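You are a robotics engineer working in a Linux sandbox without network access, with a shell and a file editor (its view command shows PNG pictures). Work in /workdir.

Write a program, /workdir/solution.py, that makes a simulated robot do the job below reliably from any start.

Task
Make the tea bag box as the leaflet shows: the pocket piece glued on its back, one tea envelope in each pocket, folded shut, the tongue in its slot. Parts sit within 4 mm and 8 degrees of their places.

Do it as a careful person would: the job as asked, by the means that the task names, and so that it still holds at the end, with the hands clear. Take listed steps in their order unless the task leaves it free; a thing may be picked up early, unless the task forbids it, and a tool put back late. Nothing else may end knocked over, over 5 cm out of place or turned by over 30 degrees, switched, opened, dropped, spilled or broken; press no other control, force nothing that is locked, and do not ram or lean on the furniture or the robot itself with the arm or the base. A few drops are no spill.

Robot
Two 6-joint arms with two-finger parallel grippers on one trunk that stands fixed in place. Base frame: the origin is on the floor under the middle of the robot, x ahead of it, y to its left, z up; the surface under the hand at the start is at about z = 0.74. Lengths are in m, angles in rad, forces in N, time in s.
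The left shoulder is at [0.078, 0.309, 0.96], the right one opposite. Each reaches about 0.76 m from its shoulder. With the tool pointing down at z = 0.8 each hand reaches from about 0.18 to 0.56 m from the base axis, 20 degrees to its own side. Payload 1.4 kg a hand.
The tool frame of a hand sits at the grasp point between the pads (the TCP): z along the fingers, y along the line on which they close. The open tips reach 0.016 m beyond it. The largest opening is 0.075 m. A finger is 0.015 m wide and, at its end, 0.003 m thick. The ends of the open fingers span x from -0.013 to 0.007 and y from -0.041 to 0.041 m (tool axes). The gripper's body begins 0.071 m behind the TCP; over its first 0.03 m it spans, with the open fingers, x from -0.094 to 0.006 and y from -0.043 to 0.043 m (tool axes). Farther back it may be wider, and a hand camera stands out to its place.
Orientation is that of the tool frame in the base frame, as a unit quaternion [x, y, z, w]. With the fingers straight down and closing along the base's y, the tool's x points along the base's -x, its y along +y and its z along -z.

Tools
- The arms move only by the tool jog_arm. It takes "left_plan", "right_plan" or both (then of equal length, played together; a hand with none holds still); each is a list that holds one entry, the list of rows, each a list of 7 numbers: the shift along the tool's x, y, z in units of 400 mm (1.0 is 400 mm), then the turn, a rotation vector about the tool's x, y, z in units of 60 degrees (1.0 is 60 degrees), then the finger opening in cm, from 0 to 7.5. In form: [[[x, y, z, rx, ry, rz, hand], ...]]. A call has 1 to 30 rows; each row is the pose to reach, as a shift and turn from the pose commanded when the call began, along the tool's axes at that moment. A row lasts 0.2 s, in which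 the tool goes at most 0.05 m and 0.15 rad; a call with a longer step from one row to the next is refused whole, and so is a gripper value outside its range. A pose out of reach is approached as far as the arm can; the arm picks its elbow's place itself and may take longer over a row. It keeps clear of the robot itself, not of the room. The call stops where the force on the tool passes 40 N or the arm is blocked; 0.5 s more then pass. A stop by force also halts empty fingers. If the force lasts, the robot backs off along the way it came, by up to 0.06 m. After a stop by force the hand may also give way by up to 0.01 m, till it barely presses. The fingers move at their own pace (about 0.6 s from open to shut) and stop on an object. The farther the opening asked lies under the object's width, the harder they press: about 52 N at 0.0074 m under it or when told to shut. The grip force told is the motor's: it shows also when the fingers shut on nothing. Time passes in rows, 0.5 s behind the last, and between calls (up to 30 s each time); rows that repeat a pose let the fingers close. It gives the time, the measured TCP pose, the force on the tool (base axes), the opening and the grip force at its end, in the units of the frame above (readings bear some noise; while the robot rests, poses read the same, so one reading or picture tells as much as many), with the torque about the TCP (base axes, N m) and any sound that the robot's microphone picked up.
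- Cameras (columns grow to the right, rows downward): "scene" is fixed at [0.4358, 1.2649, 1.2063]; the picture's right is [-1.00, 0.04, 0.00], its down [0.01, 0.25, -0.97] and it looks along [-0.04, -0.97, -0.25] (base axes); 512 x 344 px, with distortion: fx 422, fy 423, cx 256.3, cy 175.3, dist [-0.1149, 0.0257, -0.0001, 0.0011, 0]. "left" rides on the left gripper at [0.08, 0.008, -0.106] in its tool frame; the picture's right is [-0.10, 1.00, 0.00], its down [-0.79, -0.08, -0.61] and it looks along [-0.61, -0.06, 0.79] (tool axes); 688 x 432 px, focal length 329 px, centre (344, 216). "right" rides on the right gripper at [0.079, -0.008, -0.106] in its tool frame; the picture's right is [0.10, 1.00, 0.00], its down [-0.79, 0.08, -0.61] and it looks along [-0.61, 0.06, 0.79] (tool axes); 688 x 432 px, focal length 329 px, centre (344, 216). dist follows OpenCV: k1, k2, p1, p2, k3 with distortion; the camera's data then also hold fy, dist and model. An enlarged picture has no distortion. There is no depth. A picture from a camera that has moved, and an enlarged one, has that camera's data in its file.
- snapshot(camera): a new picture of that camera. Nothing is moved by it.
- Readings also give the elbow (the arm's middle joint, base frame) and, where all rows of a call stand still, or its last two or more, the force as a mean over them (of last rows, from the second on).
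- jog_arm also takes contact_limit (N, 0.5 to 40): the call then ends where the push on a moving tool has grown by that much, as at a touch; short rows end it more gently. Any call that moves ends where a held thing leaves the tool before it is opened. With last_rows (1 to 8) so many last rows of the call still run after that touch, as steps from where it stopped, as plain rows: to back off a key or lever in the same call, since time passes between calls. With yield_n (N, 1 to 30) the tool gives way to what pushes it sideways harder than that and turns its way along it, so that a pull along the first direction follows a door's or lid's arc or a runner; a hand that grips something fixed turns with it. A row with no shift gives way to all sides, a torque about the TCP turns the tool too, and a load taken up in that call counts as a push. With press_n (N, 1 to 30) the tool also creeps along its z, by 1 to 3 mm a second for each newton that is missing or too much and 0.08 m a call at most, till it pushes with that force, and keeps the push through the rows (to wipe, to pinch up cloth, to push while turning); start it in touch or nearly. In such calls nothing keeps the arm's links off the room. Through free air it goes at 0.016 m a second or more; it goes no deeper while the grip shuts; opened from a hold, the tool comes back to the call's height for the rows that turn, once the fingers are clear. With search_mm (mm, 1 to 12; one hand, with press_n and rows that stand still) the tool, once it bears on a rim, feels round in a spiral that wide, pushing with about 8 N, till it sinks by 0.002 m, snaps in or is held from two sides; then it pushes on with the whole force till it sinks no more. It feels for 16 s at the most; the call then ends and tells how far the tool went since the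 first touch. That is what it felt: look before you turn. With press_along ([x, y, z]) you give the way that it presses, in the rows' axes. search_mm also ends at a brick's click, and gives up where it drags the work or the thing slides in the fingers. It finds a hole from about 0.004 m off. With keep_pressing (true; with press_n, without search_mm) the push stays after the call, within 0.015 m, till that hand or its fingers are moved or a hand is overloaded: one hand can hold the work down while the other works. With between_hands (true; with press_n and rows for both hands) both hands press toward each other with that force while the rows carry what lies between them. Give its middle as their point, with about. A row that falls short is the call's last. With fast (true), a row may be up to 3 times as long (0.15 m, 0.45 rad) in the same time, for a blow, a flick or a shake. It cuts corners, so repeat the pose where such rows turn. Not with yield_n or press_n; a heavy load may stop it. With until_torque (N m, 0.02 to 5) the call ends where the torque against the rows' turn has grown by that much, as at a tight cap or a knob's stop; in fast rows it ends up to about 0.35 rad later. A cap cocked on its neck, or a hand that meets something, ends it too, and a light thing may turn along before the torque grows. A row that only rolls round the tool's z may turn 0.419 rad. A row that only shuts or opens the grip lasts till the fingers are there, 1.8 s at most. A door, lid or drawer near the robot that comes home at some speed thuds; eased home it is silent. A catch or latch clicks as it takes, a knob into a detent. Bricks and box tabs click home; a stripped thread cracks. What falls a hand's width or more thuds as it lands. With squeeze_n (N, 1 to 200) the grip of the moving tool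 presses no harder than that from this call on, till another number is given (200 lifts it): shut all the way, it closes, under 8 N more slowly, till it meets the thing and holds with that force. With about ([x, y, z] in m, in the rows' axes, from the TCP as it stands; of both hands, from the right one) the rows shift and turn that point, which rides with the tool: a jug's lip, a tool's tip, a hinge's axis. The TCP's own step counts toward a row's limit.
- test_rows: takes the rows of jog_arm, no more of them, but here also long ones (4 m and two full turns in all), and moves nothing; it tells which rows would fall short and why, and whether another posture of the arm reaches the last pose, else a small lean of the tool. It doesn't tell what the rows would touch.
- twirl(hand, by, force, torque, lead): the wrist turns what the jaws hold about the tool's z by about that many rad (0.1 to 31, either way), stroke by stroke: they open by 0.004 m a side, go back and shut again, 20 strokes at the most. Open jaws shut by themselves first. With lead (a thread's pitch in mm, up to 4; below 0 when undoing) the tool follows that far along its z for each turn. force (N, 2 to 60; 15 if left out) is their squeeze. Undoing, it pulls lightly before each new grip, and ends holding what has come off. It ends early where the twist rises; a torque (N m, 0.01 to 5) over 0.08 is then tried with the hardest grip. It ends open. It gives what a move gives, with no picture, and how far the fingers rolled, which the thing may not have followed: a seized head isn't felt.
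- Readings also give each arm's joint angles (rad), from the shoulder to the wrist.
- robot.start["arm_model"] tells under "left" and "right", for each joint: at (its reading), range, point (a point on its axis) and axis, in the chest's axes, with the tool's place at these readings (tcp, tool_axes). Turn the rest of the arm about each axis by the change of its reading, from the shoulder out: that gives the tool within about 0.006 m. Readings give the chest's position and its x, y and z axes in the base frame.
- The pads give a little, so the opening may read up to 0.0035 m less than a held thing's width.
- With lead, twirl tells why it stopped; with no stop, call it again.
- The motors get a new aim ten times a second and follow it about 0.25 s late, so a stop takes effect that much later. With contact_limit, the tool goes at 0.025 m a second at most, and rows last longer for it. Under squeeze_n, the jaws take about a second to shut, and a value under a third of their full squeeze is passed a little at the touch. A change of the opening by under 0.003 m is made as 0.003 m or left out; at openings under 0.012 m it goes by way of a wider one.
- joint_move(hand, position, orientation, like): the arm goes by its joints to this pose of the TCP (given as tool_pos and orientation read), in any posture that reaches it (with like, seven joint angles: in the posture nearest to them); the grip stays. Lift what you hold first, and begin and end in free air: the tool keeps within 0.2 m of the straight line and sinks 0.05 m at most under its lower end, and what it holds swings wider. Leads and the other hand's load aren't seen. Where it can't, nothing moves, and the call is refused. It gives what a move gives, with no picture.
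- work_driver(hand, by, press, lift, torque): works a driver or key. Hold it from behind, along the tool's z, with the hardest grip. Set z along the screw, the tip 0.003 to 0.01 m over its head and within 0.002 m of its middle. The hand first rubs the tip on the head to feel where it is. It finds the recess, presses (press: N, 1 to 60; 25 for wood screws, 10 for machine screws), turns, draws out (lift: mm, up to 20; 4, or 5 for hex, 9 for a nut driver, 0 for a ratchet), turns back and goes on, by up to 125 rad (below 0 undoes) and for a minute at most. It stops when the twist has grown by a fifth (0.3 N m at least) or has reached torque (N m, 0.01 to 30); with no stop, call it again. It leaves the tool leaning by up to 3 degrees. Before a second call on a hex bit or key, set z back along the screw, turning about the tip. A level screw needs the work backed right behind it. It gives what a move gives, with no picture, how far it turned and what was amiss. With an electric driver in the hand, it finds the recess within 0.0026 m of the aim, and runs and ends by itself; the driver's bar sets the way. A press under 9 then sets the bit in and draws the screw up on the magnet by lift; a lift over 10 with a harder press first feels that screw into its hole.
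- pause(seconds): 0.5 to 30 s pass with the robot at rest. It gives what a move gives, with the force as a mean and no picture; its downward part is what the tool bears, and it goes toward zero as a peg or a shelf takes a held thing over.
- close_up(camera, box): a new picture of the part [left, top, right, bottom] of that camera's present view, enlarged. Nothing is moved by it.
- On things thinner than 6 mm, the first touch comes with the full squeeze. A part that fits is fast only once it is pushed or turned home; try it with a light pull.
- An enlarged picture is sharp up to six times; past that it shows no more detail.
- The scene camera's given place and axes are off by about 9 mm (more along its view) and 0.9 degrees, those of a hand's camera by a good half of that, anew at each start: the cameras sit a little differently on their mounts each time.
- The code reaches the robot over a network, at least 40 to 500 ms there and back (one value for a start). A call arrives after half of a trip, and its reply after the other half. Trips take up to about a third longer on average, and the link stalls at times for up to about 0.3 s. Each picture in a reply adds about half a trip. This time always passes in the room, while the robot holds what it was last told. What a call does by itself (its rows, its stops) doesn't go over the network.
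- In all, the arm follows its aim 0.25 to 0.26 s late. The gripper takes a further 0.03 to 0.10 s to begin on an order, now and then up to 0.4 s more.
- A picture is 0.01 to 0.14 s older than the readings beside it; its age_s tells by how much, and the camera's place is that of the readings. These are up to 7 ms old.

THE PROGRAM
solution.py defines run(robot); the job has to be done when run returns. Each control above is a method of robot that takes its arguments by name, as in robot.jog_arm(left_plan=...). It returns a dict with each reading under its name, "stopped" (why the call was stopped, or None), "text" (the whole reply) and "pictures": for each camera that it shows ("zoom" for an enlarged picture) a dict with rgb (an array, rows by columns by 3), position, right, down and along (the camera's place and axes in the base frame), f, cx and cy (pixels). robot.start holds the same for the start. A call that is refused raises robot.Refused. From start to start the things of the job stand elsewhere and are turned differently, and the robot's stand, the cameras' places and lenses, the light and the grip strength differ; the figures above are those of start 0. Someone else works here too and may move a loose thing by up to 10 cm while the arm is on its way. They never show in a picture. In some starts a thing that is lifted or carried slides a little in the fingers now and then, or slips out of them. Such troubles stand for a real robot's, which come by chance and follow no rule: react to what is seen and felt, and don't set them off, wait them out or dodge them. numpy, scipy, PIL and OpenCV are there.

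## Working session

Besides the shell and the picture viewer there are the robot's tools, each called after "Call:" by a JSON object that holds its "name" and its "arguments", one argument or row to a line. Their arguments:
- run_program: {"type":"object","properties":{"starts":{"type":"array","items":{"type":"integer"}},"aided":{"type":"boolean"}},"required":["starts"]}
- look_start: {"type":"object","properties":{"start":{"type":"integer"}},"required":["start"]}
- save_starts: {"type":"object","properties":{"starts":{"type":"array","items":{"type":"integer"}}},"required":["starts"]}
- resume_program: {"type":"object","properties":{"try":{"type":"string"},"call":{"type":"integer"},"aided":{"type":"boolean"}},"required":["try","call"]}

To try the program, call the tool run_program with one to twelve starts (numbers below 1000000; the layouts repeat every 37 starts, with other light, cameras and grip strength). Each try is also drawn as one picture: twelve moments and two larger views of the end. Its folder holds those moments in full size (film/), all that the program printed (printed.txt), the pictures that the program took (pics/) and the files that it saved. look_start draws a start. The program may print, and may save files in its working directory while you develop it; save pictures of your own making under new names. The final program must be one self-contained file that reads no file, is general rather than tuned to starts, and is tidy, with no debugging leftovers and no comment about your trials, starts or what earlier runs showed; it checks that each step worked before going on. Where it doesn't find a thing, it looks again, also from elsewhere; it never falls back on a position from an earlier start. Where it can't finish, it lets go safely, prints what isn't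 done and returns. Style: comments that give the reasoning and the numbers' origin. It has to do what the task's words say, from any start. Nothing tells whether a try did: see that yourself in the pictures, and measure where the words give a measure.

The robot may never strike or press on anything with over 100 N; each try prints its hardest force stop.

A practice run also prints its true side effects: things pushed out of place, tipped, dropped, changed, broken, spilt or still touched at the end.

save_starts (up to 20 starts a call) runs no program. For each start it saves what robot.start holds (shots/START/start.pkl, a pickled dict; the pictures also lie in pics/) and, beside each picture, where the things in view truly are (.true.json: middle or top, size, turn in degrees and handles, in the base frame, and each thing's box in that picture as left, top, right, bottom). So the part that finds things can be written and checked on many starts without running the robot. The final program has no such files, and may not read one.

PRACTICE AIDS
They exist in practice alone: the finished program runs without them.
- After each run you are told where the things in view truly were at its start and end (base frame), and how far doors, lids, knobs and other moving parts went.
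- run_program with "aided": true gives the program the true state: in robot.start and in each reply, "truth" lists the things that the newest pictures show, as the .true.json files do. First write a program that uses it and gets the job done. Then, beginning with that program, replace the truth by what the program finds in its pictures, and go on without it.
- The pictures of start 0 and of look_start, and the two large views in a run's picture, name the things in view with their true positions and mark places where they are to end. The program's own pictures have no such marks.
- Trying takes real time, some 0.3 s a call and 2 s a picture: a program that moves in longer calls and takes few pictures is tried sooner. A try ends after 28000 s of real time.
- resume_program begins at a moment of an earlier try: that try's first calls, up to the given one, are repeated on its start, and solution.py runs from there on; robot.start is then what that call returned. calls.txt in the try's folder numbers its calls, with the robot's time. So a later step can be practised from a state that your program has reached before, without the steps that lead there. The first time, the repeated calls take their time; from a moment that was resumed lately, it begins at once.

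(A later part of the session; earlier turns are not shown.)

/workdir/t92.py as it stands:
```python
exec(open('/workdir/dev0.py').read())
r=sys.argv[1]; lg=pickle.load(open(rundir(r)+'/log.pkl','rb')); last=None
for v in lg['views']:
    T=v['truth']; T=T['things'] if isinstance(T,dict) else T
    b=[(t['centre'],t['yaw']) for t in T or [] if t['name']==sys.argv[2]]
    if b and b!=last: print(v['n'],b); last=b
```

Call:
{"name": "run_program", "arguments": {
  "starts": [52,42,55,46,48,40,35,36,54,47],
  "aided": true
}}

```text
start 52: the program ran to its end; ended at 1393 s after 1227 calls; force stops 0; side effects: none; picture: runs/102_start52/film.png
truly, at the start (base frame, m): tea bag box middle [0.495, 0.07, 0.741], turned -112.0 degrees; pleated pocket piece middle [0.39, 0.332, 0.792], turned -89.0 degrees; tea envelope middle [0.566, -0.199, 0.782], turned -92.0 degrees; tea envelope middle [0.386, -0.191, 0.782], turned -92.0 degrees; tea envelope middle [0.476, -0.195, 0.782], turned -92.0 degrees; tea bag box front middle [0.376, 0.119, 0.741], turned to 0.0 degrees (shut 90.0, open 0.0); tea bag box bottom middle [0.434, 0.095, 0.741], turned to 0.0 degrees (shut 90.0, open 0.0); sachet board middle [0.476, -0.195, 0.753], turned -92.0 degrees; craft glue middle [0.532, 0.333, 0.814], turned -89.0 degrees; glue board middle [0.447, 0.332, 0.765], turned -89.0 degrees; tea bag box top middle [0.556, 0.046, 0.741], turned to 0.0 degrees (shut 90.0, open 0.0); tea bag box flap middle [0.588, 0.032, 0.741], turned to 0.0 degrees (shut 90.0, open 0.0)
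truly, at the end (base frame, m): tea bag box middle [0.349, 0.079, 0.741], turned -3.0 degrees; pleated pocket piece middle [0.35, 0.079, 0.759], turned -4.0 degrees; tea envelope middle [0.348, 0.07, 0.763], turned -4.0 degrees; glue board middle [0.447, 0.332, 0.765], turned -89.0 degrees; craft glue middle [0.531, 0.333, 0.814], turned -90.0 degrees; tea bag box flap middle [0.35, 0.109, 0.78], turned to 89.9 degrees (shut 90.0, open 0.0); tea bag box top middle [0.351, 0.124, 0.761], turned to 91.1 degrees (shut 90.0, open 0.0); tea bag box tongue middle [0.35, 0.094, 0.776], turned to 91.2 degrees (shut 90.0, open 0.0); tea bag box front middle [0.349, 0.078, 0.778], turned to 89.4 degrees (shut 90.0, open 0.0); sachet board middle [0.476, -0.195, 0.753], turned -92.0 degrees; tea bag box bottom middle [0.346, 0.033, 0.76], turned to 91.3 degrees (shut 90.0, open 0.0)
truly, parts that move: tea bag box front turns from 90 (shut) to 0 (open) degrees: 0 at the start, 0 to 90.8 on the way, 89.4 at the end; tea bag box bottom turns from 90 (shut) to 0 (open) degrees: 0 at the start, 0 to 91.5 on the way, 91.3 at the end; tea bag box top turns from 90 (shut) to 0 (open) degrees: 0 at the start, 0 to 91.5 on the way, 91.1 at the end; tea bag box flap turns from 90 (shut) to 0 (open) degrees: 0 at the start, -0.8 to 89.9 on the way, 89.9 at the end; tea bag box tongue turns from 90 (shut) to 0 (open) degrees: 0 at the start, 0 to 170.7 on the way, 91.2 at the end
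The box is made.

start 42: the program ran to its end; ended at 1195 s after 1036 calls; force stops 0; side effects: none; picture: runs/102_start42/film.png
truly, at the start (base frame, m): tea bag box middle [0.425, 0.023, 0.741], turned -64.0 degrees; pleated pocket piece middle [0.398, 0.274, 0.792], turned -96.0 degrees; tea envelope middle [0.514, -0.204, 0.782], turned -80.0 degrees; tea envelope middle [0.337, -0.236, 0.782], turned -80.0 degrees; tea envelope middle [0.426, -0.22, 0.782], turned -80.0 degrees; sachet board middle [0.426, -0.22, 0.753], turned -80.0 degrees; tea bag box bottom middle [0.367, -0.006, 0.741], turned to 0.0 degrees (shut 90.0, open 0.0); tea bag box front middle [0.31, -0.033, 0.741], turned to 0.0 degrees (shut 90.0, open 0.0); tea bag box top middle [0.485, 0.052, 0.741], turned to 0.0 degrees (shut 90.0, open 0.0); tea bag box flap middle [0.516, 0.067, 0.741], turned to 0.0 degrees (shut 90.0, open 0.0); tea bag box tongue middle [0.533, 0.076, 0.741], turned to 0.0 degrees (shut 90.0, open 0.0); craft glue middle [0.54, 0.259, 0.814], turned -96.0 degrees; glue board middle [0.456, 0.268, 0.765], turned -96.0 degrees; leaflet middle [0.702, -0.046, 0.873], turned -91.0 degrees
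truly, at the end (base frame, m): tea bag box middle [0.307, 0.037, 0.741], turned -175.0 degrees; pleated pocket piece middle [0.308, 0.037, 0.759], turned -175.0 degrees; tea envelope middle [0.308, 0.045, 0.754], turned -175.0 degrees; tea envelope middle [0.306, 0.044, 0.763], turned -175.0 degrees; sachet board middle [0.426, -0.22, 0.753], turned -80.0 degrees; glue board middle [0.453, 0.24, 0.765], turned -86.0 degrees; craft glue middle [0.537, 0.246, 0.814], turned -86.0 degrees; tea bag box bottom middle [0.303, 0.082, 0.76], turned to 91.3 degrees (shut 90.0, open 0.0); tea bag box front middle [0.307, 0.037, 0.778], turned to 89.5 degrees (shut 90.0, open 0.0); tea bag box tongue middle [0.308, 0.021, 0.775], turned to 93.0 degrees (shut 90.0, open 0.0); tea bag box flap middle [0.31, 0.006, 0.78], turned to 91.1 degrees (shut 90.0, open 0.0); tea bag box top middle [0.311, -0.009, 0.761], turned to 91.2 degrees (shut 90.0, open 0.0)
truly, parts that move: tea bag box bottom turns from 90 (shut) to 0 (open) degrees: 0 at the start, 0 to 91.3 on the way, 91.3 at the end; tea bag box front turns from 90 (shut) to 0 (open) degrees: 0 at the start, -0.2 to 89.5 on the way, 89.5 at the end; tea bag box top turns from 90 (shut) to 0 (open) degrees: 0 at the start, 0 to 91.6 on the way, 91.2 at the end; tea bag box flap turns from 90 (shut) to 0 (open) degrees: 0 at the start, -1.6 to 91.1 on the way, 91.1 at the end; tea bag box tongue turns from 90 (shut) to 0 (open) degrees: 0 at the start, 0 to 169.2 on the way, 93 at the end
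The box is made.

start 55: the program ran to its end; ended at 1404 s after 961 calls; force stops 0; side effects: cozy front is still touched; picture: runs/102_start55/film.png
truly, at the start (base frame, m): tea bag box middle [0.357, 0.061, 0.741], turned 107.0 degrees; pleated pocket piece middle [0.279, 0.31, 0.792], turned -74.0 degrees; tea envelope middle [0.41, -0.249, 0.782], turned -99.0 degrees; tea envelope middle [0.233, -0.22, 0.782], turned -99.0 degrees; tea envelope middle [0.322, -0.235, 0.782], turned -99.0 degrees; sachet board middle [0.322, -0.235, 0.753], turned -99.0 degrees; tea bag box top middle [0.294, 0.042, 0.741], turned to 0.0 degrees (shut 90.0, open 0.0); tea bag box flap middle [0.261, 0.032, 0.741], turned to 0.0 degrees (shut 90.0, open 0.0); tea bag box tongue middle [0.242, 0.026, 0.741], turned to 0.0 degrees (shut 90.0, open 0.0); tea bag box bottom middle [0.419, 0.08, 0.741], turned to 0.0 degrees (shut 90.0, open 0.0); tea bag box front middle [0.48, 0.099, 0.741], turned to 0.0 degrees (shut 90.0, open 0.0); craft glue middle [0.417, 0.349, 0.814], turned -74.0 degrees; glue board middle [0.335, 0.326, 0.765], turned -74.0 degrees; leaflet middle [0.664, -0.002, 0.873], turned -98.0 degrees
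truly, at the end (base frame, m): tea bag box middle [0.344, -0.024, 0.741], turned 11.0 degrees; pleated pocket piece middle [0.345, -0.024, 0.759], turned 11.0 degrees; tea envelope middle [0.344, -0.033, 0.745], turned 11.0 degrees; tea envelope middle [0.348, -0.033, 0.754], turned 11.0 degrees; tea envelope middle [0.346, -0.033, 0.763], turned 11.0 degrees; tea bag box front middle [0.347, -0.041, 0.781], turned to 105.9 degrees (shut 90.0, open 0.0); tea bag box bottom middle [0.354, -0.077, 0.758], turned to 67.5 degrees (shut 90.0, open 0.0); tea bag box tongue middle [0.321, 0.09, 0.76], turned to 43.5 degrees (shut 90.0, open 0.0); tea bag box flap middle [0.325, 0.073, 0.753], turned to 1.1 degrees (shut 90.0, open 0.0); tea bag box top middle [0.331, 0.04, 0.745], turned to 12.3 degrees (shut 90.0, open 0.0); sachet board middle [0.322, -0.235, 0.753], turned -99.0 degrees; glue board middle [0.335, 0.326, 0.765], turned -74.0 degrees; craft glue middle [0.417, 0.349, 0.814], turned -75.0 degrees; leaflet middle [0.664, -0.002, 0.873], turned -98.0 degrees
truly, parts that move: tea bag box top turns from 90 (shut) to 0 (open) degrees: 0 at the start, 0 to 29 on the way, 12.3 at the end; tea bag box flap turns from 90 (shut) to 0 (open) degrees: 0 at the start, 0 to 13.7 on the way, 1.1 at the end; tea bag box tongue turns from 90 (shut) to 0 (open) degrees: 0 at the start, 0 to 80.6 on the way, 43.5 at the end; tea bag box bottom turns from 90 (shut) to 0 (open) degrees: 0 at the start, -0.1 to 91 on the way, 67.5 at the end; tea bag box front turns from 90 (shut) to 0 (open) degrees: 0 at the start, 0 to 106.2 on the way, 105.9 at the end
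Trying to fold the box shut: the right hand was stopped.
Trying to fold the box shut: the fingers have missed the box.
Trying to fold the box shut: the bottom has not come up square.

start 46: the program ran to its end; ended at 1130 s after 1036 calls; force stops 0; side effects: none; picture: runs/102_start46/film.png
truly, at the start (base frame, m): tea bag box middle [0.388, -0.107, 0.741], turned -68.0 degrees; pleated pocket piece middle [0.327, 0.202, 0.792], turned -71.0 degrees; tea envelope middle [0.475, -0.322, 0.782], turned -82.0 degrees; tea envelope middle [0.296, -0.346, 0.782], turned -82.0 degrees; tea envelope middle [0.386, -0.334, 0.782], turned -82.0 degrees; glue board middle [0.381, 0.22, 0.765], turned -71.0 degrees; craft glue middle [0.462, 0.247, 0.814], turned -71.0 degrees; sachet board middle [0.386, -0.334, 0.753], turned -82.0 degrees; tea bag box front middle [0.268, -0.155, 0.741], turned to 0.0 degrees (shut 90.0, open 0.0); tea bag box bottom middle [0.327, -0.131, 0.741], turned to 0.0 degrees (shut 90.0, open 0.0); tea bag box top middle [0.449, -0.082, 0.741], turned to 0.0 degrees (shut 90.0, open 0.0); tea bag box flap middle [0.481, -0.069, 0.741], turned to 0.0 degrees (shut 90.0, open 0.0); tea towel middle [0.576, 0.467, 0.761], its own corners [[0.457, 0.538, 0.747], [0.457, 0.382, 0.759], [0.693, 0.396, 0.747], [0.693, 0.537, 0.747]], 32% lying open; linen tray middle [0.575, 0.465, 0.76], turned -90.0 degrees
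truly, at the end (base frame, m): tea bag box middle [0.366, -0.051, 0.741], turned -162.0 degrees; pleated pocket piece middle [0.365, -0.051, 0.759], turned -162.0 degrees; tea envelope middle [0.363, -0.042, 0.745], turned -162.0 degrees; tea envelope middle [0.361, -0.043, 0.754], turned -162.0 degrees; tea envelope middle [0.362, -0.042, 0.763], turned -162.0 degrees; sachet board middle [0.386, -0.334, 0.753], turned -82.0 degrees; craft glue middle [0.462, 0.247, 0.814], turned -71.0 degrees; glue board middle [0.381, 0.22, 0.765], turned -71.0 degrees; tea bag box flap middle [0.376, -0.082, 0.78], turned to 94.0 degrees (shut 90.0, open 0.0); tea bag box top middle [0.38, -0.095, 0.761], turned to 88.3 degrees (shut 90.0, open 0.0); tea bag box tongue middle [0.371, -0.067, 0.775], turned to 91.6 degrees (shut 90.0, open 0.0); tea towel middle [0.576, 0.467, 0.761], its own corners [[0.457, 0.538, 0.747], [0.457, 0.382, 0.759], [0.693, 0.396, 0.747], [0.693, 0.537, 0.747]], 32% lying open; linen tray middle [0.575, 0.465, 0.76], turned -90.0 degrees; tea bag box front middle [0.365, -0.05, 0.778], turned to 90.0 degrees (shut 90.0, open 0.0)
truly, parts that move: tea bag box front turns from 90 (shut) to 0 (open) degrees: 0 at the start, 0 to 90.5 on the way, 90 at the end; tea bag box bottom turns from 90 (shut) to 0 (open) degrees: 0 at the start, 0 to 90.9 on the way, 90.8 at the end; tea bag box top turns from 90 (shut) to 0 (open) degrees: 0 at the start, 0 to 92.1 on the way, 88.3 at the end; tea bag box flap turns from 90 (shut) to 0 (open) degrees: 0 at the start, -0.8 to 94.1 on the way, 94 at the end; tea bag box tongue turns from 90 (shut) to 0 (open) degrees: 0 at the start, 0 to 170.2 on the way, 91.6 at the end
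The box is made.

start 48: the program ran to its end; ended at 1274 s after 1119 calls; force stops 0; side effects: none; picture: runs/102_start48/film.png
truly, at the start (base frame, m): tea bag box middle [0.373, -0.029, 0.741], turned 175.0 degrees; pleated pocket piece middle [0.268, 0.234, 0.792], turned -83.0 degrees; tea envelope middle [0.41, -0.284, 0.782], turned -98.0 degrees; tea envelope middle [0.32, -0.271, 0.782], turned -98.0 degrees; sachet board middle [0.32, -0.271, 0.753], turned -98.0 degrees; craft glue middle [0.41, 0.252, 0.814], turned -83.0 degrees; tea bag box tongue middle [0.363, -0.149, 0.741], turned to 0.0 degrees (shut 90.0, open 0.0); tea bag box flap middle [0.365, -0.13, 0.741], turned to 0.0 degrees (shut 90.0, open 0.0); tea bag box top middle [0.368, -0.095, 0.741], turned to 0.0 degrees (shut 90.0, open 0.0); glue board middle [0.325, 0.241, 0.765], turned -83.0 degrees; tea towel middle [0.526, 0.517, 0.761], its own corners [[0.407, 0.588, 0.747], [0.407, 0.432, 0.759], [0.643, 0.446, 0.747], [0.643, 0.587, 0.747]], 32% lying open; linen tray middle [0.525, 0.515, 0.76], turned -90.0 degrees; tea bag box bottom middle [0.379, 0.035, 0.741], turned to 0.0 degrees (shut 90.0, open 0.0); tea bag box front middle [0.384, 0.099, 0.741], turned to 0.0 degrees (shut 90.0, open 0.0); leaflet middle [0.676, -0.115, 0.873], turned -82.0 degrees
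truly, at the end (base frame, m): tea bag box middle [0.347, -0.032, 0.741], turned -166.0 degrees; pleated pocket piece middle [0.346, -0.033, 0.759], turned -166.0 degrees; tea envelope middle [0.346, -0.024, 0.745], turned -166.0 degrees; tea envelope middle [0.345, -0.024, 0.763], turned -167.0 degrees; craft glue middle [0.409, 0.252, 0.814], turned -83.0 degrees; sachet board middle [0.321, -0.271, 0.753], turned -98.0 degrees; glue board middle [0.325, 0.241, 0.765], turned -83.0 degrees; tea towel middle [0.526, 0.517, 0.761], its own corners [[0.407, 0.588, 0.747], [0.407, 0.432, 0.759], [0.643, 0.446, 0.747], [0.643, 0.587, 0.747]], 32% lying open; linen tray middle [0.525, 0.515, 0.76], turned -90.0 degrees; tea bag box top middle [0.358, -0.076, 0.761], turned to 90.9 degrees (shut 90.0, open 0.0); tea bag box flap middle [0.355, -0.062, 0.781], turned to 89.3 degrees (shut 90.0, open 0.0); tea bag box tongue middle [0.351, -0.047, 0.776], turned to 94.0 degrees (shut 90.0, open 0.0); tea bag box front middle [0.347, -0.032, 0.778], turned to 89.2 degrees (shut 90.0, open 0.0); tea bag box bottom middle [0.336, 0.012, 0.76], turned to 91.6 degrees (shut 90.0, open 0.0)
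truly, parts that move: tea bag box tongue turns from 90 (shut) to 0 (open) degrees: 0 at the start, 0 to 166 on the way, 94 at the end; tea bag box flap turns from 90 (shut) to 0 (open) degrees: 0 at the start, -1 to 89.3 on the way, 89.3 at the end; tea bag box top turns from 90 (shut) to 0 (open) degrees: 0 at the start, 0 to 91.2 on the way, 90.9 at the end; tea bag box bottom turns from 90 (shut) to 0 (open) degrees: 0 at the start, 0 to 91.7 on the way, 91.6 at the end; tea bag box front turns from 90 (shut) to 0 (open) degrees: 0 at the start, 0 to 89.2 on the way, 89.2 at the end
The box is made.

start 40: the program ran to its end; ended at 1368 s after 1085 calls; force stops 0; side effects: none; picture: runs/102_start40/film.png
truly, at the start (base frame, m): tea bag box middle [0.497, 0.048, 0.741], turned -164.0 degrees; pleated pocket piece middle [0.431, 0.317, 0.792], turned -71.0 degrees; tea envelope middle [0.573, -0.21, 0.782], turned -97.0 degrees; tea envelope middle [0.395, -0.188, 0.782], turned -97.0 degrees; tea envelope middle [0.484, -0.199, 0.782], turned -97.0 degrees; craft glue middle [0.566, 0.362, 0.814], turned -71.0 degrees; glue board middle [0.486, 0.335, 0.765], turned -71.0 degrees; tea towel middle [0.676, 0.567, 0.761], its own corners [[0.557, 0.638, 0.747], [0.557, 0.482, 0.759], [0.793, 0.496, 0.747], [0.793, 0.637, 0.747]], 32% lying open; linen tray middle [0.675, 0.565, 0.76], turned -90.0 degrees; tea bag box front middle [0.462, 0.172, 0.741], turned to 0.0 degrees (shut 90.0, open 0.0); sachet board middle [0.484, -0.199, 0.753], turned -97.0 degrees
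truly, at the end (base frame, m): tea bag box middle [0.423, 0.055, 0.741], turned 4.0 degrees; pleated pocket piece middle [0.423, 0.055, 0.759], turned 4.0 degrees; tea envelope middle [0.425, 0.046, 0.763], turned 4.0 degrees; glue board middle [0.486, 0.335, 0.765], turned -71.0 degrees; craft glue middle [0.567, 0.363, 0.814], turned -72.0 degrees; sachet board middle [0.483, -0.197, 0.753], turned -97.0 degrees; tea bag box top middle [0.42, 0.1, 0.761], turned to 91.5 degrees (shut 90.0, open 0.0); tea bag box flap middle [0.421, 0.085, 0.78], turned to 90.7 degrees (shut 90.0, open 0.0); tea bag box tongue middle [0.422, 0.07, 0.775], turned to 93.8 degrees (shut 90.0, open 0.0); tea bag box front middle [0.423, 0.054, 0.778], turned to 90.1 degrees (shut 90.0, open 0.0)
truly, parts that move: tea bag box front turns from 90 (shut) to 0 (open) degrees: 0 at the start, -0.1 to 90.2 on the way, 90.1 at the end; tea bag box bottom turns from 90 (shut) to 0 (open) degrees: 0 at the start, 0 to 90.9 on the way, 90.7 at the end; tea bag box top turns from 90 (shut) to 0 (open) degrees: 0 at the start, 0 to 92.3 on the way, 91.5 at the end; tea bag box flap turns from 90 (shut) to 0 (open) degrees: 0 at the start, -1.8 to 90.7 on the way, 90.7 at the end; tea bag box tongue turns from 90 (shut) to 0 (open) degrees: 0 at the start, 0 to 169.6 on the way, 93.8 at the end
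The box is made.

start 35: the program ran to its end; ended at 341 s after 198 calls; force stops 0; side effects: none; picture: runs/102_start35/film.png
truly, at the start (base frame, m): tea bag box middle [0.318, -0.015, 0.741], turned 157.0 degrees; pleated pocket piece middle [0.262, 0.225, 0.792], turned -90.0 degrees; tea envelope middle [0.411, -0.273, 0.782], turned -82.0 degrees; tea envelope middle [0.233, -0.297, 0.782], turned -82.0 degrees; tea envelope middle [0.322, -0.285, 0.782], turned -82.0 degrees; tea bag box bottom middle [0.344, 0.045, 0.741], turned to 0.0 degrees (shut 90.0, open 0.0); tea bag box top middle [0.292, -0.076, 0.741], turned to 0.0 degrees (shut 90.0, open 0.0); tea bag box flap middle [0.278, -0.108, 0.741], turned to 0.0 degrees (shut 90.0, open 0.0); tea bag box tongue middle [0.271, -0.125, 0.741], turned to 0.0 degrees (shut 90.0, open 0.0); tea bag box front middle [0.369, 0.103, 0.741], turned to 0.0 degrees (shut 90.0, open 0.0); sachet board middle [0.322, -0.285, 0.753], turned -82.0 degrees; craft glue middle [0.405, 0.224, 0.814], turned -90.0 degrees; glue board middle [0.32, 0.225, 0.765], turned -90.0 degrees; leaflet middle [0.681, 0.033, 0.873], turned -90.0 degrees
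truly, at the end (base frame, m): tea bag box middle [0.318, -0.015, 0.741], turned 157.0 degrees; pleated pocket piece middle [0.291, 0.386, 0.784], turned -91.0 degrees; tea envelope middle [0.411, -0.273, 0.782], turned -82.0 degrees; tea envelope middle [0.233, -0.297, 0.782], turned -82.0 degrees; tea envelope middle [0.322, -0.285, 0.782], turned -82.0 degrees; craft glue middle [0.405, 0.224, 0.814], turned -90.0 degrees; sachet board middle [0.322, -0.285, 0.753], turned -82.0 degrees; glue board middle [0.32, 0.225, 0.765], turned -90.0 degrees; tea towel middle [0.526, 0.517, 0.761], its own corners [[0.407, 0.588, 0.747], [0.407, 0.432, 0.759], [0.643, 0.446, 0.747], [0.643, 0.587, 0.747]], 32% lying open; tea bag box tongue middle [0.271, -0.125, 0.741], turned to 0.0 degrees (shut 90.0, open 0.0); linen tray middle [0.525, 0.515, 0.76], turned -90.0 degrees; tea bag box flap middle [0.278, -0.108, 0.741], turned to 0.0 degrees (shut 90.0, open 0.0); tea bag box front middle [0.369, 0.103, 0.741], turned to 0.0 degrees (shut 90.0, open 0.0); tea bag box top middle [0.292, -0.076, 0.741], turned to 0.0 degrees (shut 90.0, open 0.0); tea bag box bottom middle [0.344, 0.045, 0.741], turned to 0.0 degrees (shut 90.0, open 0.0)
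truly, parts that move: tea bag box bottom turns from 90 (shut) to 0 (open) degrees: 0 at the start, 0 to 0 on the way, 0 at the end; tea bag box top turns from 90 (shut) to 0 (open) degrees: 0 at the start, 0 to 0 on the way, 0 at the end; tea bag box flap turns from 90 (shut) to 0 (open) degrees: 0 at the start, 0 to 0 on the way, 0 at the end; tea bag box tongue turns from 90 (shut) to 0 (open) degrees: 0 at the start, 0 to 0 on the way, 0 at the end; tea bag box front turns from 90 (shut) to 0 (open) degrees: 0 at the start, 0 to 0 on the way, 0 at the end
Trying to lay the pocket piece ready: no room to lay the piece down.
Trying to lay the pocket piece ready: no room to lay the piece down.
Trying to lay the pocket piece ready: no room to lay the piece down.
Trying to lay the pocket piece ready: no room to lay the piece down.
Trying to lay the pocket piece ready: no room to lay the piece down.
Not done: lay the pocket piece ready; spread the glue; set the pocket piece on the back; put the green envelope in; put the yellow envelope in; put the purple envelope in; slide the envelopes home; fold the box shut.

start 36: the program ran to its end; ended at 1388 s after 1423 calls; force stops 0; side effects: none; picture: runs/102_start36/film.png
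truly, at the start (base frame, m): tea bag box middle [0.415, -0.041, 0.741], turned -174.0 degrees; pleated pocket piece middle [0.372, 0.254, 0.792], turned -95.0 degrees; tea envelope middle [0.468, -0.299, 0.782], turned -83.0 degrees; tea envelope middle [0.289, -0.32, 0.782], turned -83.0 degrees; tea envelope middle [0.378, -0.309, 0.782], turned -83.0 degrees; glue board middle [0.43, 0.249, 0.765], turned -95.0 degrees; tea towel middle [0.576, 0.467, 0.761], its own corners [[0.457, 0.538, 0.747], [0.457, 0.382, 0.759], [0.693, 0.396, 0.747], [0.693, 0.537, 0.747]], 32% lying open; linen tray middle [0.575, 0.465, 0.76], turned -90.0 degrees; sachet board middle [0.378, -0.309, 0.753], turned -83.0 degrees; tea bag box front middle [0.402, 0.087, 0.741], turned to 0.0 degrees (shut 90.0, open 0.0); tea bag box bottom middle [0.409, 0.024, 0.741], turned to 0.0 degrees (shut 90.0, open 0.0)
truly, at the end (base frame, m): tea bag box middle [0.311, 0.001, 0.741], turned 178.0 degrees; pleated pocket piece middle [0.312, 0.001, 0.759], turned 178.0 degrees; tea envelope middle [0.312, 0.01, 0.763], turned 178.0 degrees; sachet board middle [0.378, -0.309, 0.753], turned -83.0 degrees; glue board middle [0.43, 0.249, 0.765], turned -95.0 degrees; craft glue middle [0.515, 0.242, 0.814], turned -95.0 degrees; tea towel middle [0.576, 0.467, 0.761], its own corners [[0.457, 0.538, 0.747], [0.457, 0.382, 0.759], [0.693, 0.396, 0.747], [0.693, 0.537, 0.747]], 32% lying open; linen tray middle [0.575, 0.465, 0.76], turned -90.0 degrees; tea bag box top middle [0.31, -0.045, 0.761], turned to 90.9 degrees (shut 90.0, open 0.0); tea bag box flap middle [0.31, -0.03, 0.78], turned to 91.4 degrees (shut 90.0, open 0.0); tea bag box bottom middle [0.313, 0.046, 0.76],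 turned to 90.5 degrees (shut 90.0, open 0.0); tea bag box tongue middle [0.311, -0.015, 0.775], turned to 87.3 degrees (shut 90.0, open 0.0); tea bag box front middle [0.312, 0.002, 0.778], turned to 90.3 degrees (shut 90.0, open 0.0)
truly, parts that move: tea bag box front turns from 90 (shut) to 0 (open) degrees: 0 at the start, 0 to 91.2 on the way, 90.3 at the end; tea bag box bottom turns from 90 (shut) to 0 (open) degrees: 0 at the start, 0 to 91.1 on the way, 90.5 at the end; tea bag box top turns from 90 (shut) to 0 (open) degrees: 0 at the start, 0 to 92.4 on the way, 90.9 at the end; tea bag box flap turns from 90 (shut) to 0 (open) degrees: 0 at the start, -0.8 to 91.5 on the way, 91.4 at the end; tea bag box tongue turns from 90 (shut) to 0 (open) degrees: 0 at the start, 0 to 170.2 on the way, 87.3 at the end
The box is made.

start 54: the program ran to its end; ended at 1260 s after 1127 calls; force stops 0; side effects: none; picture: runs/102_start54/film.png
truly, at the start (base frame, m): tea bag box middle [0.406, 0.016, 0.741], turned 3.0 degrees; pleated pocket piece middle [0.347, 0.267, 0.792], turned -91.0 degrees; tea envelope middle [0.516, -0.241, 0.782], turned -88.0 degrees; tea envelope middle [0.336, -0.246, 0.782], turned -88.0 degrees; tea envelope middle [0.426, -0.244, 0.782], turned -88.0 degrees; sachet board middle [0.426, -0.244, 0.753], turned -88.0 degrees; tea bag box front middle [0.412, -0.112, 0.741], turned to 0.0 degrees (shut 90.0, open 0.0); tea bag box bottom middle [0.409, -0.049, 0.741], turned to 0.0 degrees (shut 90.0, open 0.0); craft glue middle [0.49, 0.265, 0.814], turned -91.0 degrees; glue board middle [0.405, 0.266, 0.765], turned -91.0 degrees; tea bag box tongue middle [0.401, 0.136, 0.741], turned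 to 0.0 degrees (shut 90.0, open 0.0); tea bag box top middle [0.403, 0.082, 0.741], turned to 0.0 degrees (shut 90.0, open 0.0); tea bag box flap middle [0.402, 0.117, 0.741], turned to 0.0 degrees (shut 90.0, open 0.0); tea towel middle [0.626, 0.567, 0.761], its own corners [[0.507, 0.638, 0.747], [0.507, 0.482, 0.759], [0.743, 0.496, 0.747], [0.743, 0.637, 0.747]], 32% lying open; linen tray middle [0.625, 0.565, 0.76], turned -90.0 degrees; leaflet middle [0.774, -0.086, 0.873], turned -90.0 degrees
truly, at the end (base frame, m): tea bag box middle [0.388, 0.002, 0.741], turned -161.0 degrees; pleated pocket piece middle [0.387, 0.002, 0.759], turned -162.0 degrees; tea envelope middle [0.386, 0.011, 0.745], turned -162.0 degrees; tea envelope middle [0.384, 0.01, 0.754], turned -162.0 degrees; tea envelope middle [0.383, 0.01, 0.763], turned -162.0 degrees; craft glue middle [0.491, 0.265, 0.814], turned -90.0 degrees; glue board middle [0.405, 0.266, 0.765], turned -91.0 degrees; sachet board middle [0.426, -0.244, 0.753], turned -88.0 degrees; tea bag box bottom middle [0.373, 0.045, 0.76], turned to 90.7 degrees (shut 90.0, open 0.0); tea bag box flap middle [0.398, -0.029, 0.78], turned to 95.0 degrees (shut 90.0, open 0.0); tea bag box top middle [0.403, -0.043, 0.761], turned to 87.3 degrees (shut 90.0, open 0.0)
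truly, parts that move: tea bag box front turns from 90 (shut) to 0 (open) degrees: 0 at the start, 0 to 91.4 on the way, 90.1 at the end; tea bag box bottom turns from 90 (shut) to 0 (open) degrees: 0 at the start, 0 to 90.7 on the way, 90.7 at the end; tea bag box tongue turns from 90 (shut) to 0 (open) degrees: 0 at the start, 0 to 164.8 on the way, 48.1 at the end; tea bag box top turns from 90 (shut) to 0 (open) degrees: 0 at the start, 0 to 92.2 on the way, 87.3 at the end; tea bag box flap turns from 90 (shut) to 0 (open) degrees: 0 at the start, -0.9 to 95.1 on the way, 95 at the end
Trying to find the things: the blank is not where it was seen.
The box is made.

start 47: the program ran to its end; ended at 1309 s after 1092 calls; force stops 0; side effects: none; picture: runs/102_start47/film.png
truly, at the start (base frame, m): tea bag box middle [0.523, 0.105, 0.741], turned 83.0 degrees; pleated pocket piece middle [0.49, 0.435, 0.792], turned -116.0 degrees; tea envelope middle [0.625, -0.125, 0.782], turned -87.0 degrees; tea envelope middle [0.446, -0.135, 0.782], turned -87.0 degrees; tea envelope middle [0.536, -0.13, 0.782], turned -87.0 degrees; tea bag box tongue middle [0.404, 0.119, 0.741], turned to 0.0 degrees (shut 90.0, open 0.0); tea bag box flap middle [0.423, 0.117, 0.741], turned to 0.0 degrees (shut 90.0, open 0.0); tea bag box top middle [0.458, 0.113, 0.741], turned to 0.0 degrees (shut 90.0, open 0.0); sachet board middle [0.536, -0.13, 0.753], turned -87.0 degrees; tea bag box bottom middle [0.588, 0.097, 0.741], turned to 0.0 degrees (shut 90.0, open 0.0); craft glue middle [0.618, 0.373, 0.814], turned -116.0 degrees
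truly, at the end (base frame, m): tea bag box middle [0.395, 0.155, 0.741], turned 0.0 degrees; pleated pocket piece middle [0.395, 0.155, 0.759], turned -1.0 degrees; tea envelope middle [0.397, 0.146, 0.763], turned -1.0 degrees; tea bag box flap middle [0.395, 0.185, 0.78], turned to 91.3 degrees (shut 90.0, open 0.0); tea bag box top middle [0.395, 0.2, 0.761], turned to 91.0 degrees (shut 90.0, open 0.0); tea bag box tongue middle [0.395, 0.17, 0.775], turned to 85.0 degrees (shut 90.0, open 0.0); tea bag box front middle [0.395, 0.153, 0.778], turned to 90.4 degrees (shut 90.0, open 0.0); glue board middle [0.542, 0.409, 0.765], turned -116.0 degrees; tea bag box bottom middle [0.395, 0.109, 0.76], turned to 90.3 degrees (shut 90.0, open 0.0); craft glue middle [0.618, 0.373, 0.814], turned -115.0 degrees; sachet board middle [0.536, -0.13, 0.753], turned -87.0 degrees
truly, parts that move: tea bag box tongue turns from 90 (shut) to 0 (open) degrees: 0 at the start, 0 to 170.4 on the way, 85 at the end; tea bag box flap turns from 90 (shut) to 0 (open) degrees: 0 at the start, -1.4 to 91.3 on the way, 91.3 at the end; tea bag box top turns from 90 (shut) to 0 (open) degrees: 0 at the start, 0 to 92.6 on the way, 91 at the end; tea bag box bottom turns from 90 (shut) to 0 (open) degrees: 0 at the start, 0 to 90.6 on the way, 90.3 at the end; tea bag box front turns from 90 (shut) to 0 (open) degrees: 0 at the start, -0.1 to 90.6 on the way, 90.4 at the end
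The box is made.
```

```bash
cd /workdir; awk '/checkpoint bent/{f=1} f' runs/102_start54/out.txt | grep -v profile | cut -c1-230; grep TROUBLE runs/102_start54/out.txt | cut -c1-100; echo; python3 t92.py 102_start42 'glue board' | tail -12
```

```text
#1006 t1149 == checkpoint bent
#1012 t1155   slot [0.94 0.99] [1.31 0.03 2.44] -0.1295
#1024 t1165   front at [-11.7 -0.7 -0.5] [ 0.7 -0.6 4.7]
#1028 t1170   creases 0.9405 ([399.9  -1.  739.1] mm, [ -1.2  -1.5 108.2] deg) [89.34 90.63 13.18 -2.13 96.8 ] box=[388.   1. 741.]/-161.0/0 front=90.1 bottom=90.7 tongue=95.0 flap=1.0 top=11.9
#1056 t1196 == checkpoint over
#1077 t1214   slot [0.12 1. ] [-0.25 -0.4 0.04] 0.0111
#1078 t1214   tuck -11.5 9 [-11.79 -10.4 9.21] gap 0.0 box=[388.   1. 741.]/-161.0/0 tongue=78.3 flap=72.0 front=90.1 bottom=90.7 top=89.3 [0.9 0.1 1.6]
#1081 t1216   slot [0.12 1. ] [-0.93 -0.49 0.08] -0.0977
#1082 t1216   tuck -13.5874 9 [-11.82 -10.31 9.33] gap 0.0 box=[388.   1. 741.]/-161.0/0 tongue=78.3 flap=72.2 front=90.1 bottom=90.7 top=89.3 [-0.1 1.2 0.2]
#1086 t1219   slot [0.16 0.99] [-0.99 -0.47 0.08] -0.1465
#1087 t1219   tuck -13.6235 9 [-12.28 -10.38 8.96] gap 0.0 box=[388.   1. 741.]/-161.0/0 tongue=78.3 flap=74.2 front=90.1 bottom=90.7 top=88.5 [0.7 1.2 0.9]
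#1093 t1224   slot [0.2 1. ] [0.07 0.34 0.02] -0.0741
#1094 t1224   tuck -14.0773 9 [-14.99 -11.38 10.54] gap 1.1 box=[388.   1. 741.]/-161.0/0 tongue=79.9 flap=70.3 front=90.1 bottom=90.7 top=85.7 [-2.3 -1.4 0.5]
#1099 t1228   slot [0.24 1. ] [0.42 0.25 0.13] -0.0877
#1100 t1228   tuck -14.1944 5.4 [-14.96 -11.24 3.95] gap 0.3 box=[388.   1. 741.]/-161.0/0 tongue=46.0 flap=94.5 front=90.1 bottom=90.7 top=83.1 [-0.1 -0.1 -0.8]
#1102 t1229   home 0.5 4.4 [ -7.84 -11.26 4.87] box=[388.   1. 741.]/-161.0/0 tongue=70.4 flap=88.1 front=90.1 bottom=90.7 top=83.5
#1104 t1230   home 1 3.4 [ -7.57 -11.04 3.68] box=[388.   1. 741.]/-161.0/0 tongue=55.9 flap=92.8 front=90.1 bottom=90.7 top=83.2
#1106 t1231   home 2.5 3.4 [ -6.3 -10.68 4.19] box=[388.   1. 741.]/-161.0/0 tongue=64.1 flap=91.0 front=90.1 bottom=90.7 top=83.3
#1107 t1232    !! ['heard: click']
#1108 t1232   home 4 3.2 [ -4.33 -10.67 2.3 ] box=[388.   1. 741.]/-161.0/0 tongue=48.1 flap=94.9 front=90.1 bottom=90.7 top=85.3
#1116 t1240   shut 0.0 0.819 1 box=[388.   1. 741.]/-161.0/0 front=90.1 bottom=90.7 tongue=48.1 flap=95.0 top=87.3
#1120 t1246   shut 0.0 0.8174 1 box=[388.   2. 741.]/-161.0/0 flap=95.0 tongue=48.1 front=90.1 top=87.3 bottom=90.7
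#1120 t1246 DONE fold the box shut box=[388.   2. 741.]/-161.0/0 piece=[387.   2. 759.]/-162.0/0 envelope=[386.  11. 745.]/-162.0/0 envelope=[384.  10. 754.]/-162.0/0 envelope=[383.  10. 763.]/-162.0/0 glue=[491. 265. 814.]/-90.0/
#1120 t1246 == checkpoint s9
#1127 t1260 end cpu 86.4429
#64 t90 TROUBLE find the things the blank is not where it was seen box=[406.  16. 741.]/3.0/0 piece=

6 [([0.456, 0.268, 0.765], -96.0)]
217 [([0.455, 0.268, 0.765], -96.0)]
842 [([0.453, 0.24, 0.765], -86.0)]
```

```bash
cd /workdir && awk '/checkpoint s8/{f=1} f' runs/102_start55/out.txt | grep -v profile | cut -c1-420 | head -60
```

```text
#709 t1034 == checkpoint s8
#713 t1038   sight box 0.9769 ([343.8  11.3 741.4] mm, [  1.   -1.  102.2] deg) [ 0.69 -0.99 0.46]
#713 t1038   creases 0.9741 ([344.   11.5 741. ] mm, [  0.8  -1.  102.3] deg) [25.31 2.17 12.95 0.41 0.12] box=[346.  18. 741.]/-167.0/0 top=11.6 flap=1.2 tongue=0.4 bottom=27.0 front=0.7
#730 t1059   holding right [ 1.24 1.39 -0.36] [-1.3 -2.1 5.9]
#733 t1061   creases 0.9602 ([342.   14.6 739.7] mm, [  0.7  -0.9 102.8] deg) [25.29 2.64 12.48 1.15 0.15] box=[346.  20. 741.]/-167.0/0 top=11.6 flap=1.2 tongue=0.4 bottom=27.0 front=0.7
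#782 t1119   holding left [-2.12 2.31 -1.49] [-0.1 1.5 7.3]
#785 t1123   creases 0.963 ([344.2  13.6 740.9] mm, [  0.5  -0.8 102.2] deg) [89.99 90.49 12.49 1.44 0.03] box=[346.  20. 741.]/-167.0/0 bottom=91.0 front=89.8 flap=1.2 tongue=0.3 top=11.6
#785 t1123 == checkpoint front
#790 t1129   wing [12. 1. 7.] 0.7861 [12. 1. 10.] 0.79 [ 12. 1. 106.] 0.4634 box=[346.  20. 741.]/-167.0/0 bottom=91.0 front=89.8 tongue=0.3 flap=1.2 top=11.6
#795 t1137   creases 0.9298 ([342.3  16.2 739.9] mm, [  0.2  -0.5 102.2] deg) [89.57 90.51 12.13 -0.28 8.01] box=[346.  19. 741.]/-167.0/0 tongue=0.3 bottom=90.9 front=89.8 flap=1.2 top=11.6
#806 t1152    !! ['stopped in row 2 (right hand): the held thing left the tool; the commanded pose is now the measured one']
#806 t1152 TROUBLE fold the box shut the right hand was stopped box=[346.  20. 741.]/-167.0/0 piece=[345.  19. 759.]/-168.0/0 envelope=[345.  29. 745.]/-168.0/0 envelope=[341.  28. 754.]/-168.0/0 envelope=[343.  28. 763.]/-168.0/0 tongue=80.6 flap=3.0 front=88.8 bottom=90.9 top=7.8 glue=[417. 349. 814.]/-75.0/0 ['    arm.creep(self.fork(22, 1.5), step=0.02)', '    ~~~~~~~~~^^^^^^^^^^^^^^^^^^^^^^^^^^^^^^^', '  File "s
#815 t1170   ease look at the box 1.9523
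#818 t1175   folded 0.9149 ([344.   15.6 738.7] mm, [  0.3  -0.4 102.1] deg) [52.8 51.32 9.7 6.88 8.44] box=[346.  20. 741.]/-167.0/0 front=52.5 top=8.5 flap=1.1 tongue=43.5 bottom=52.1
#818 t1175   folded 0.8954 ([344.1  15.6 738.3] mm, [  0.3  -0.4 102.1] deg) [52.6 51.32 10. 6.36 8.83] box=[346.  20. 741.]/-167.0/0 front=52.5 top=8.5 flap=1.1 tongue=43.5 bottom=52.1
#818 t1175   folded 0.9034 ([344.1  15.6 738.1] mm, [  0.2  -0.4 102.2] deg) [53.82 49.96 9.51 6.56 9.21] box=[346.  20. 741.]/-167.0/0 front=52.5 top=8.5 flap=1.1 tongue=43.5 bottom=52.1
#820 t1181   places 1.5
#820 t1181   box [('right', 0)] ([341.4 -28.3 741.5] mm, [  0.    0.  -77.9] deg)
#821 t1194   ease take the box 4.3187
#824 t1205   sight box 0.8115 ([341.9  20.8 743. ] mm, [ -0.3  -0.3 102.3] deg) [-2.23 5.18 4.87]
#828 t1210   sight box 0.7926 ([340.7  22.6 742.3] mm, [ -0.5  -0.7 102.1] deg) [-1.16 1.76 -0.7 ]
#838 t1220   sight box 0.836 ([340.4  22.2 742.9] mm, [ -0.5  -0.8 102.9] deg) [-0.32 -0.37 0.56]
#844 t1229   shut on box 0.0744 6.3 [-0.4 -2.5 4.2]
#844 t1229 TROUBLE fold the box shut the fingers have missed the box box=[346.  22. 741.]/-165.0/0 piece=[345.  22. 759.]/-166.0/0 envelope=[345.  31. 745.]/-166.0/0 envelope=[341.  30. 754.]/-166.0/0 envelope=[343.  31. 763.]/-166.0/0 bottom=-0.1 front=102.5 top=8.6 flap=1.1 tongue=43.5 glue=[417. 349. 814.]/-75.0/0 ['    self.close_on(arm, name)', '    ~~~~~~~~~~~~~^^^^^^^^^^^', '  File "solution.py", line 1389, in
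#852 t1244   ease look at the box 1.9092
#855 t1249   folded 0.9469 ([343.3  16.6 740.1] mm, [ -0.2  -0.3 104.2] deg) [21.15 57.38 7.87 3.6 9.28] box=[346.  22. 741.]/-165.0/0 front=59.4 top=8.7 flap=1.1 tongue=43.5 bottom=18.7
#855 t1249   folded 0.9399 ([343.5  16.5 739.7] mm, [  0.1   0.1 104.1] deg) [18.94 58.54 9.13 1.51 9.35] box=[346.  22. 741.]/-165.0/0 front=59.4 top=8.7 flap=1.1 tongue=43.5 bottom=18.7
#855 t1249   folded 0.9409 ([343.5  16.3 739.5] mm, [  0.1   0.3 104.2] deg) [19.98 57.34 8.79 1.32 9.41] box=[346.  22. 741.]/-165.0/0 front=59.4 top=8.7 flap=1.1 tongue=43.5 bottom=18.7
#857 t1255   places 1.5
#857 t1255   box [('right', 0)] ([341.4 -28.3 741.5] mm, [  0.    0.  -77.9] deg)
#858 t1268   ease take the box 4.1072
#862 t1275   sight box 0.9217 ([343.4  16.3 743.4] mm, [ -0.   -0.  104.2] deg) [-0.11 -0.01 3.92]
#873 t1287   sight box 0.8246 ([342.6  15.9 743.3] mm, [ -0.3  -0.6 104.4] deg) [-0.87 -0.39 -0.11]
#878 t1292   sight box 0.7902 ([342.4  16.4 742.7] mm, [ -0.6  -0.8 104.3] deg) [-0.16 0.51 -0.56]
#884 t1301   shut on box 0.071 11.7 [0.7 0.3 0.2]
#889 t1314   held box 0.8165 ([ 8.3  0.5 37.3] mm, [  0.8 174.3   1.9] deg) [-3.42 0.48 15.72] [ 1.35 -5.81 -0.3 ]
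#896 t1323   sight box 0.8584 ([341.1 -32.8 744.2] mm, [ -0.3   0.4 -79.3] deg) [-0.31 -4.48 2.69]
#901 t1334   sight box 0.7739 ([339.3 -29.2 743.5] mm, [  0.2  -0.1 -79.1] deg) [-1.84 3.59 -0.71]
#901 t1334   creases 0.9021 ([339.3 -28.6 743.1] mm, [ -0.2  -0.  -78.9] deg) [19.29 50.06 10.01 2.62 9.44] box=[343. -23. 741.]/11.0/0 top=12.3 flap=1.1 tongue=43.5 bottom=21.4 front=46.8
#920 t1356   holding left [ 1.39 -2.93 -2.76] [-0.6 1.9 6.1]
#922 t1358   creases 0.9038 ([338.1 -30.4 741.6] mm, [ -0.2  -0.1 -79.4] deg) [19.82 49.28 10.95 3.74 9.42] box=[344. -25. 741.]/11.0/0 top=12.3 flap=1.1 tongue=43.5 bottom=21.4 front=46.8
#958 t1400   holding right [-1.3 -0.72 -1.79] [-1.2 -4.2 7.6]
#961 t1403   creases 0.8596 ([340.5 -28.9 742. ] mm, [ -0.   -0.1 -78.9] deg) [ 66.99 106.25 11.34 2.96 9.49] box=[344. -24. 741.]/11.0/0 front=105.9 bottom=67.5 tongue=43.5 flap=1.1 top=12.3
#961 t1403 TROUBLE fold the box shut the bottom has not come up square box=[344. -24. 741.]/11.0/0 piece=[345. -24. 759.]/11.0/0 envelope=[344. -33. 745.]/11.0/0 envelope=[348. -33. 754.]/11.0/0 envelope=[346. -33. 763.]/11.0/0 front=105.9 bottom=67.5 tongue=43.5 flap=1.1 top=12.3 glue=[417. 349. 814.]/-75.0/0 ['    self.fold_front()', '    ~~~~~~~~~~~~~~~^^', '  File "solution.py", line 2187, in fold_front', '    ra
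#961 t1403 end cpu 106.342
```

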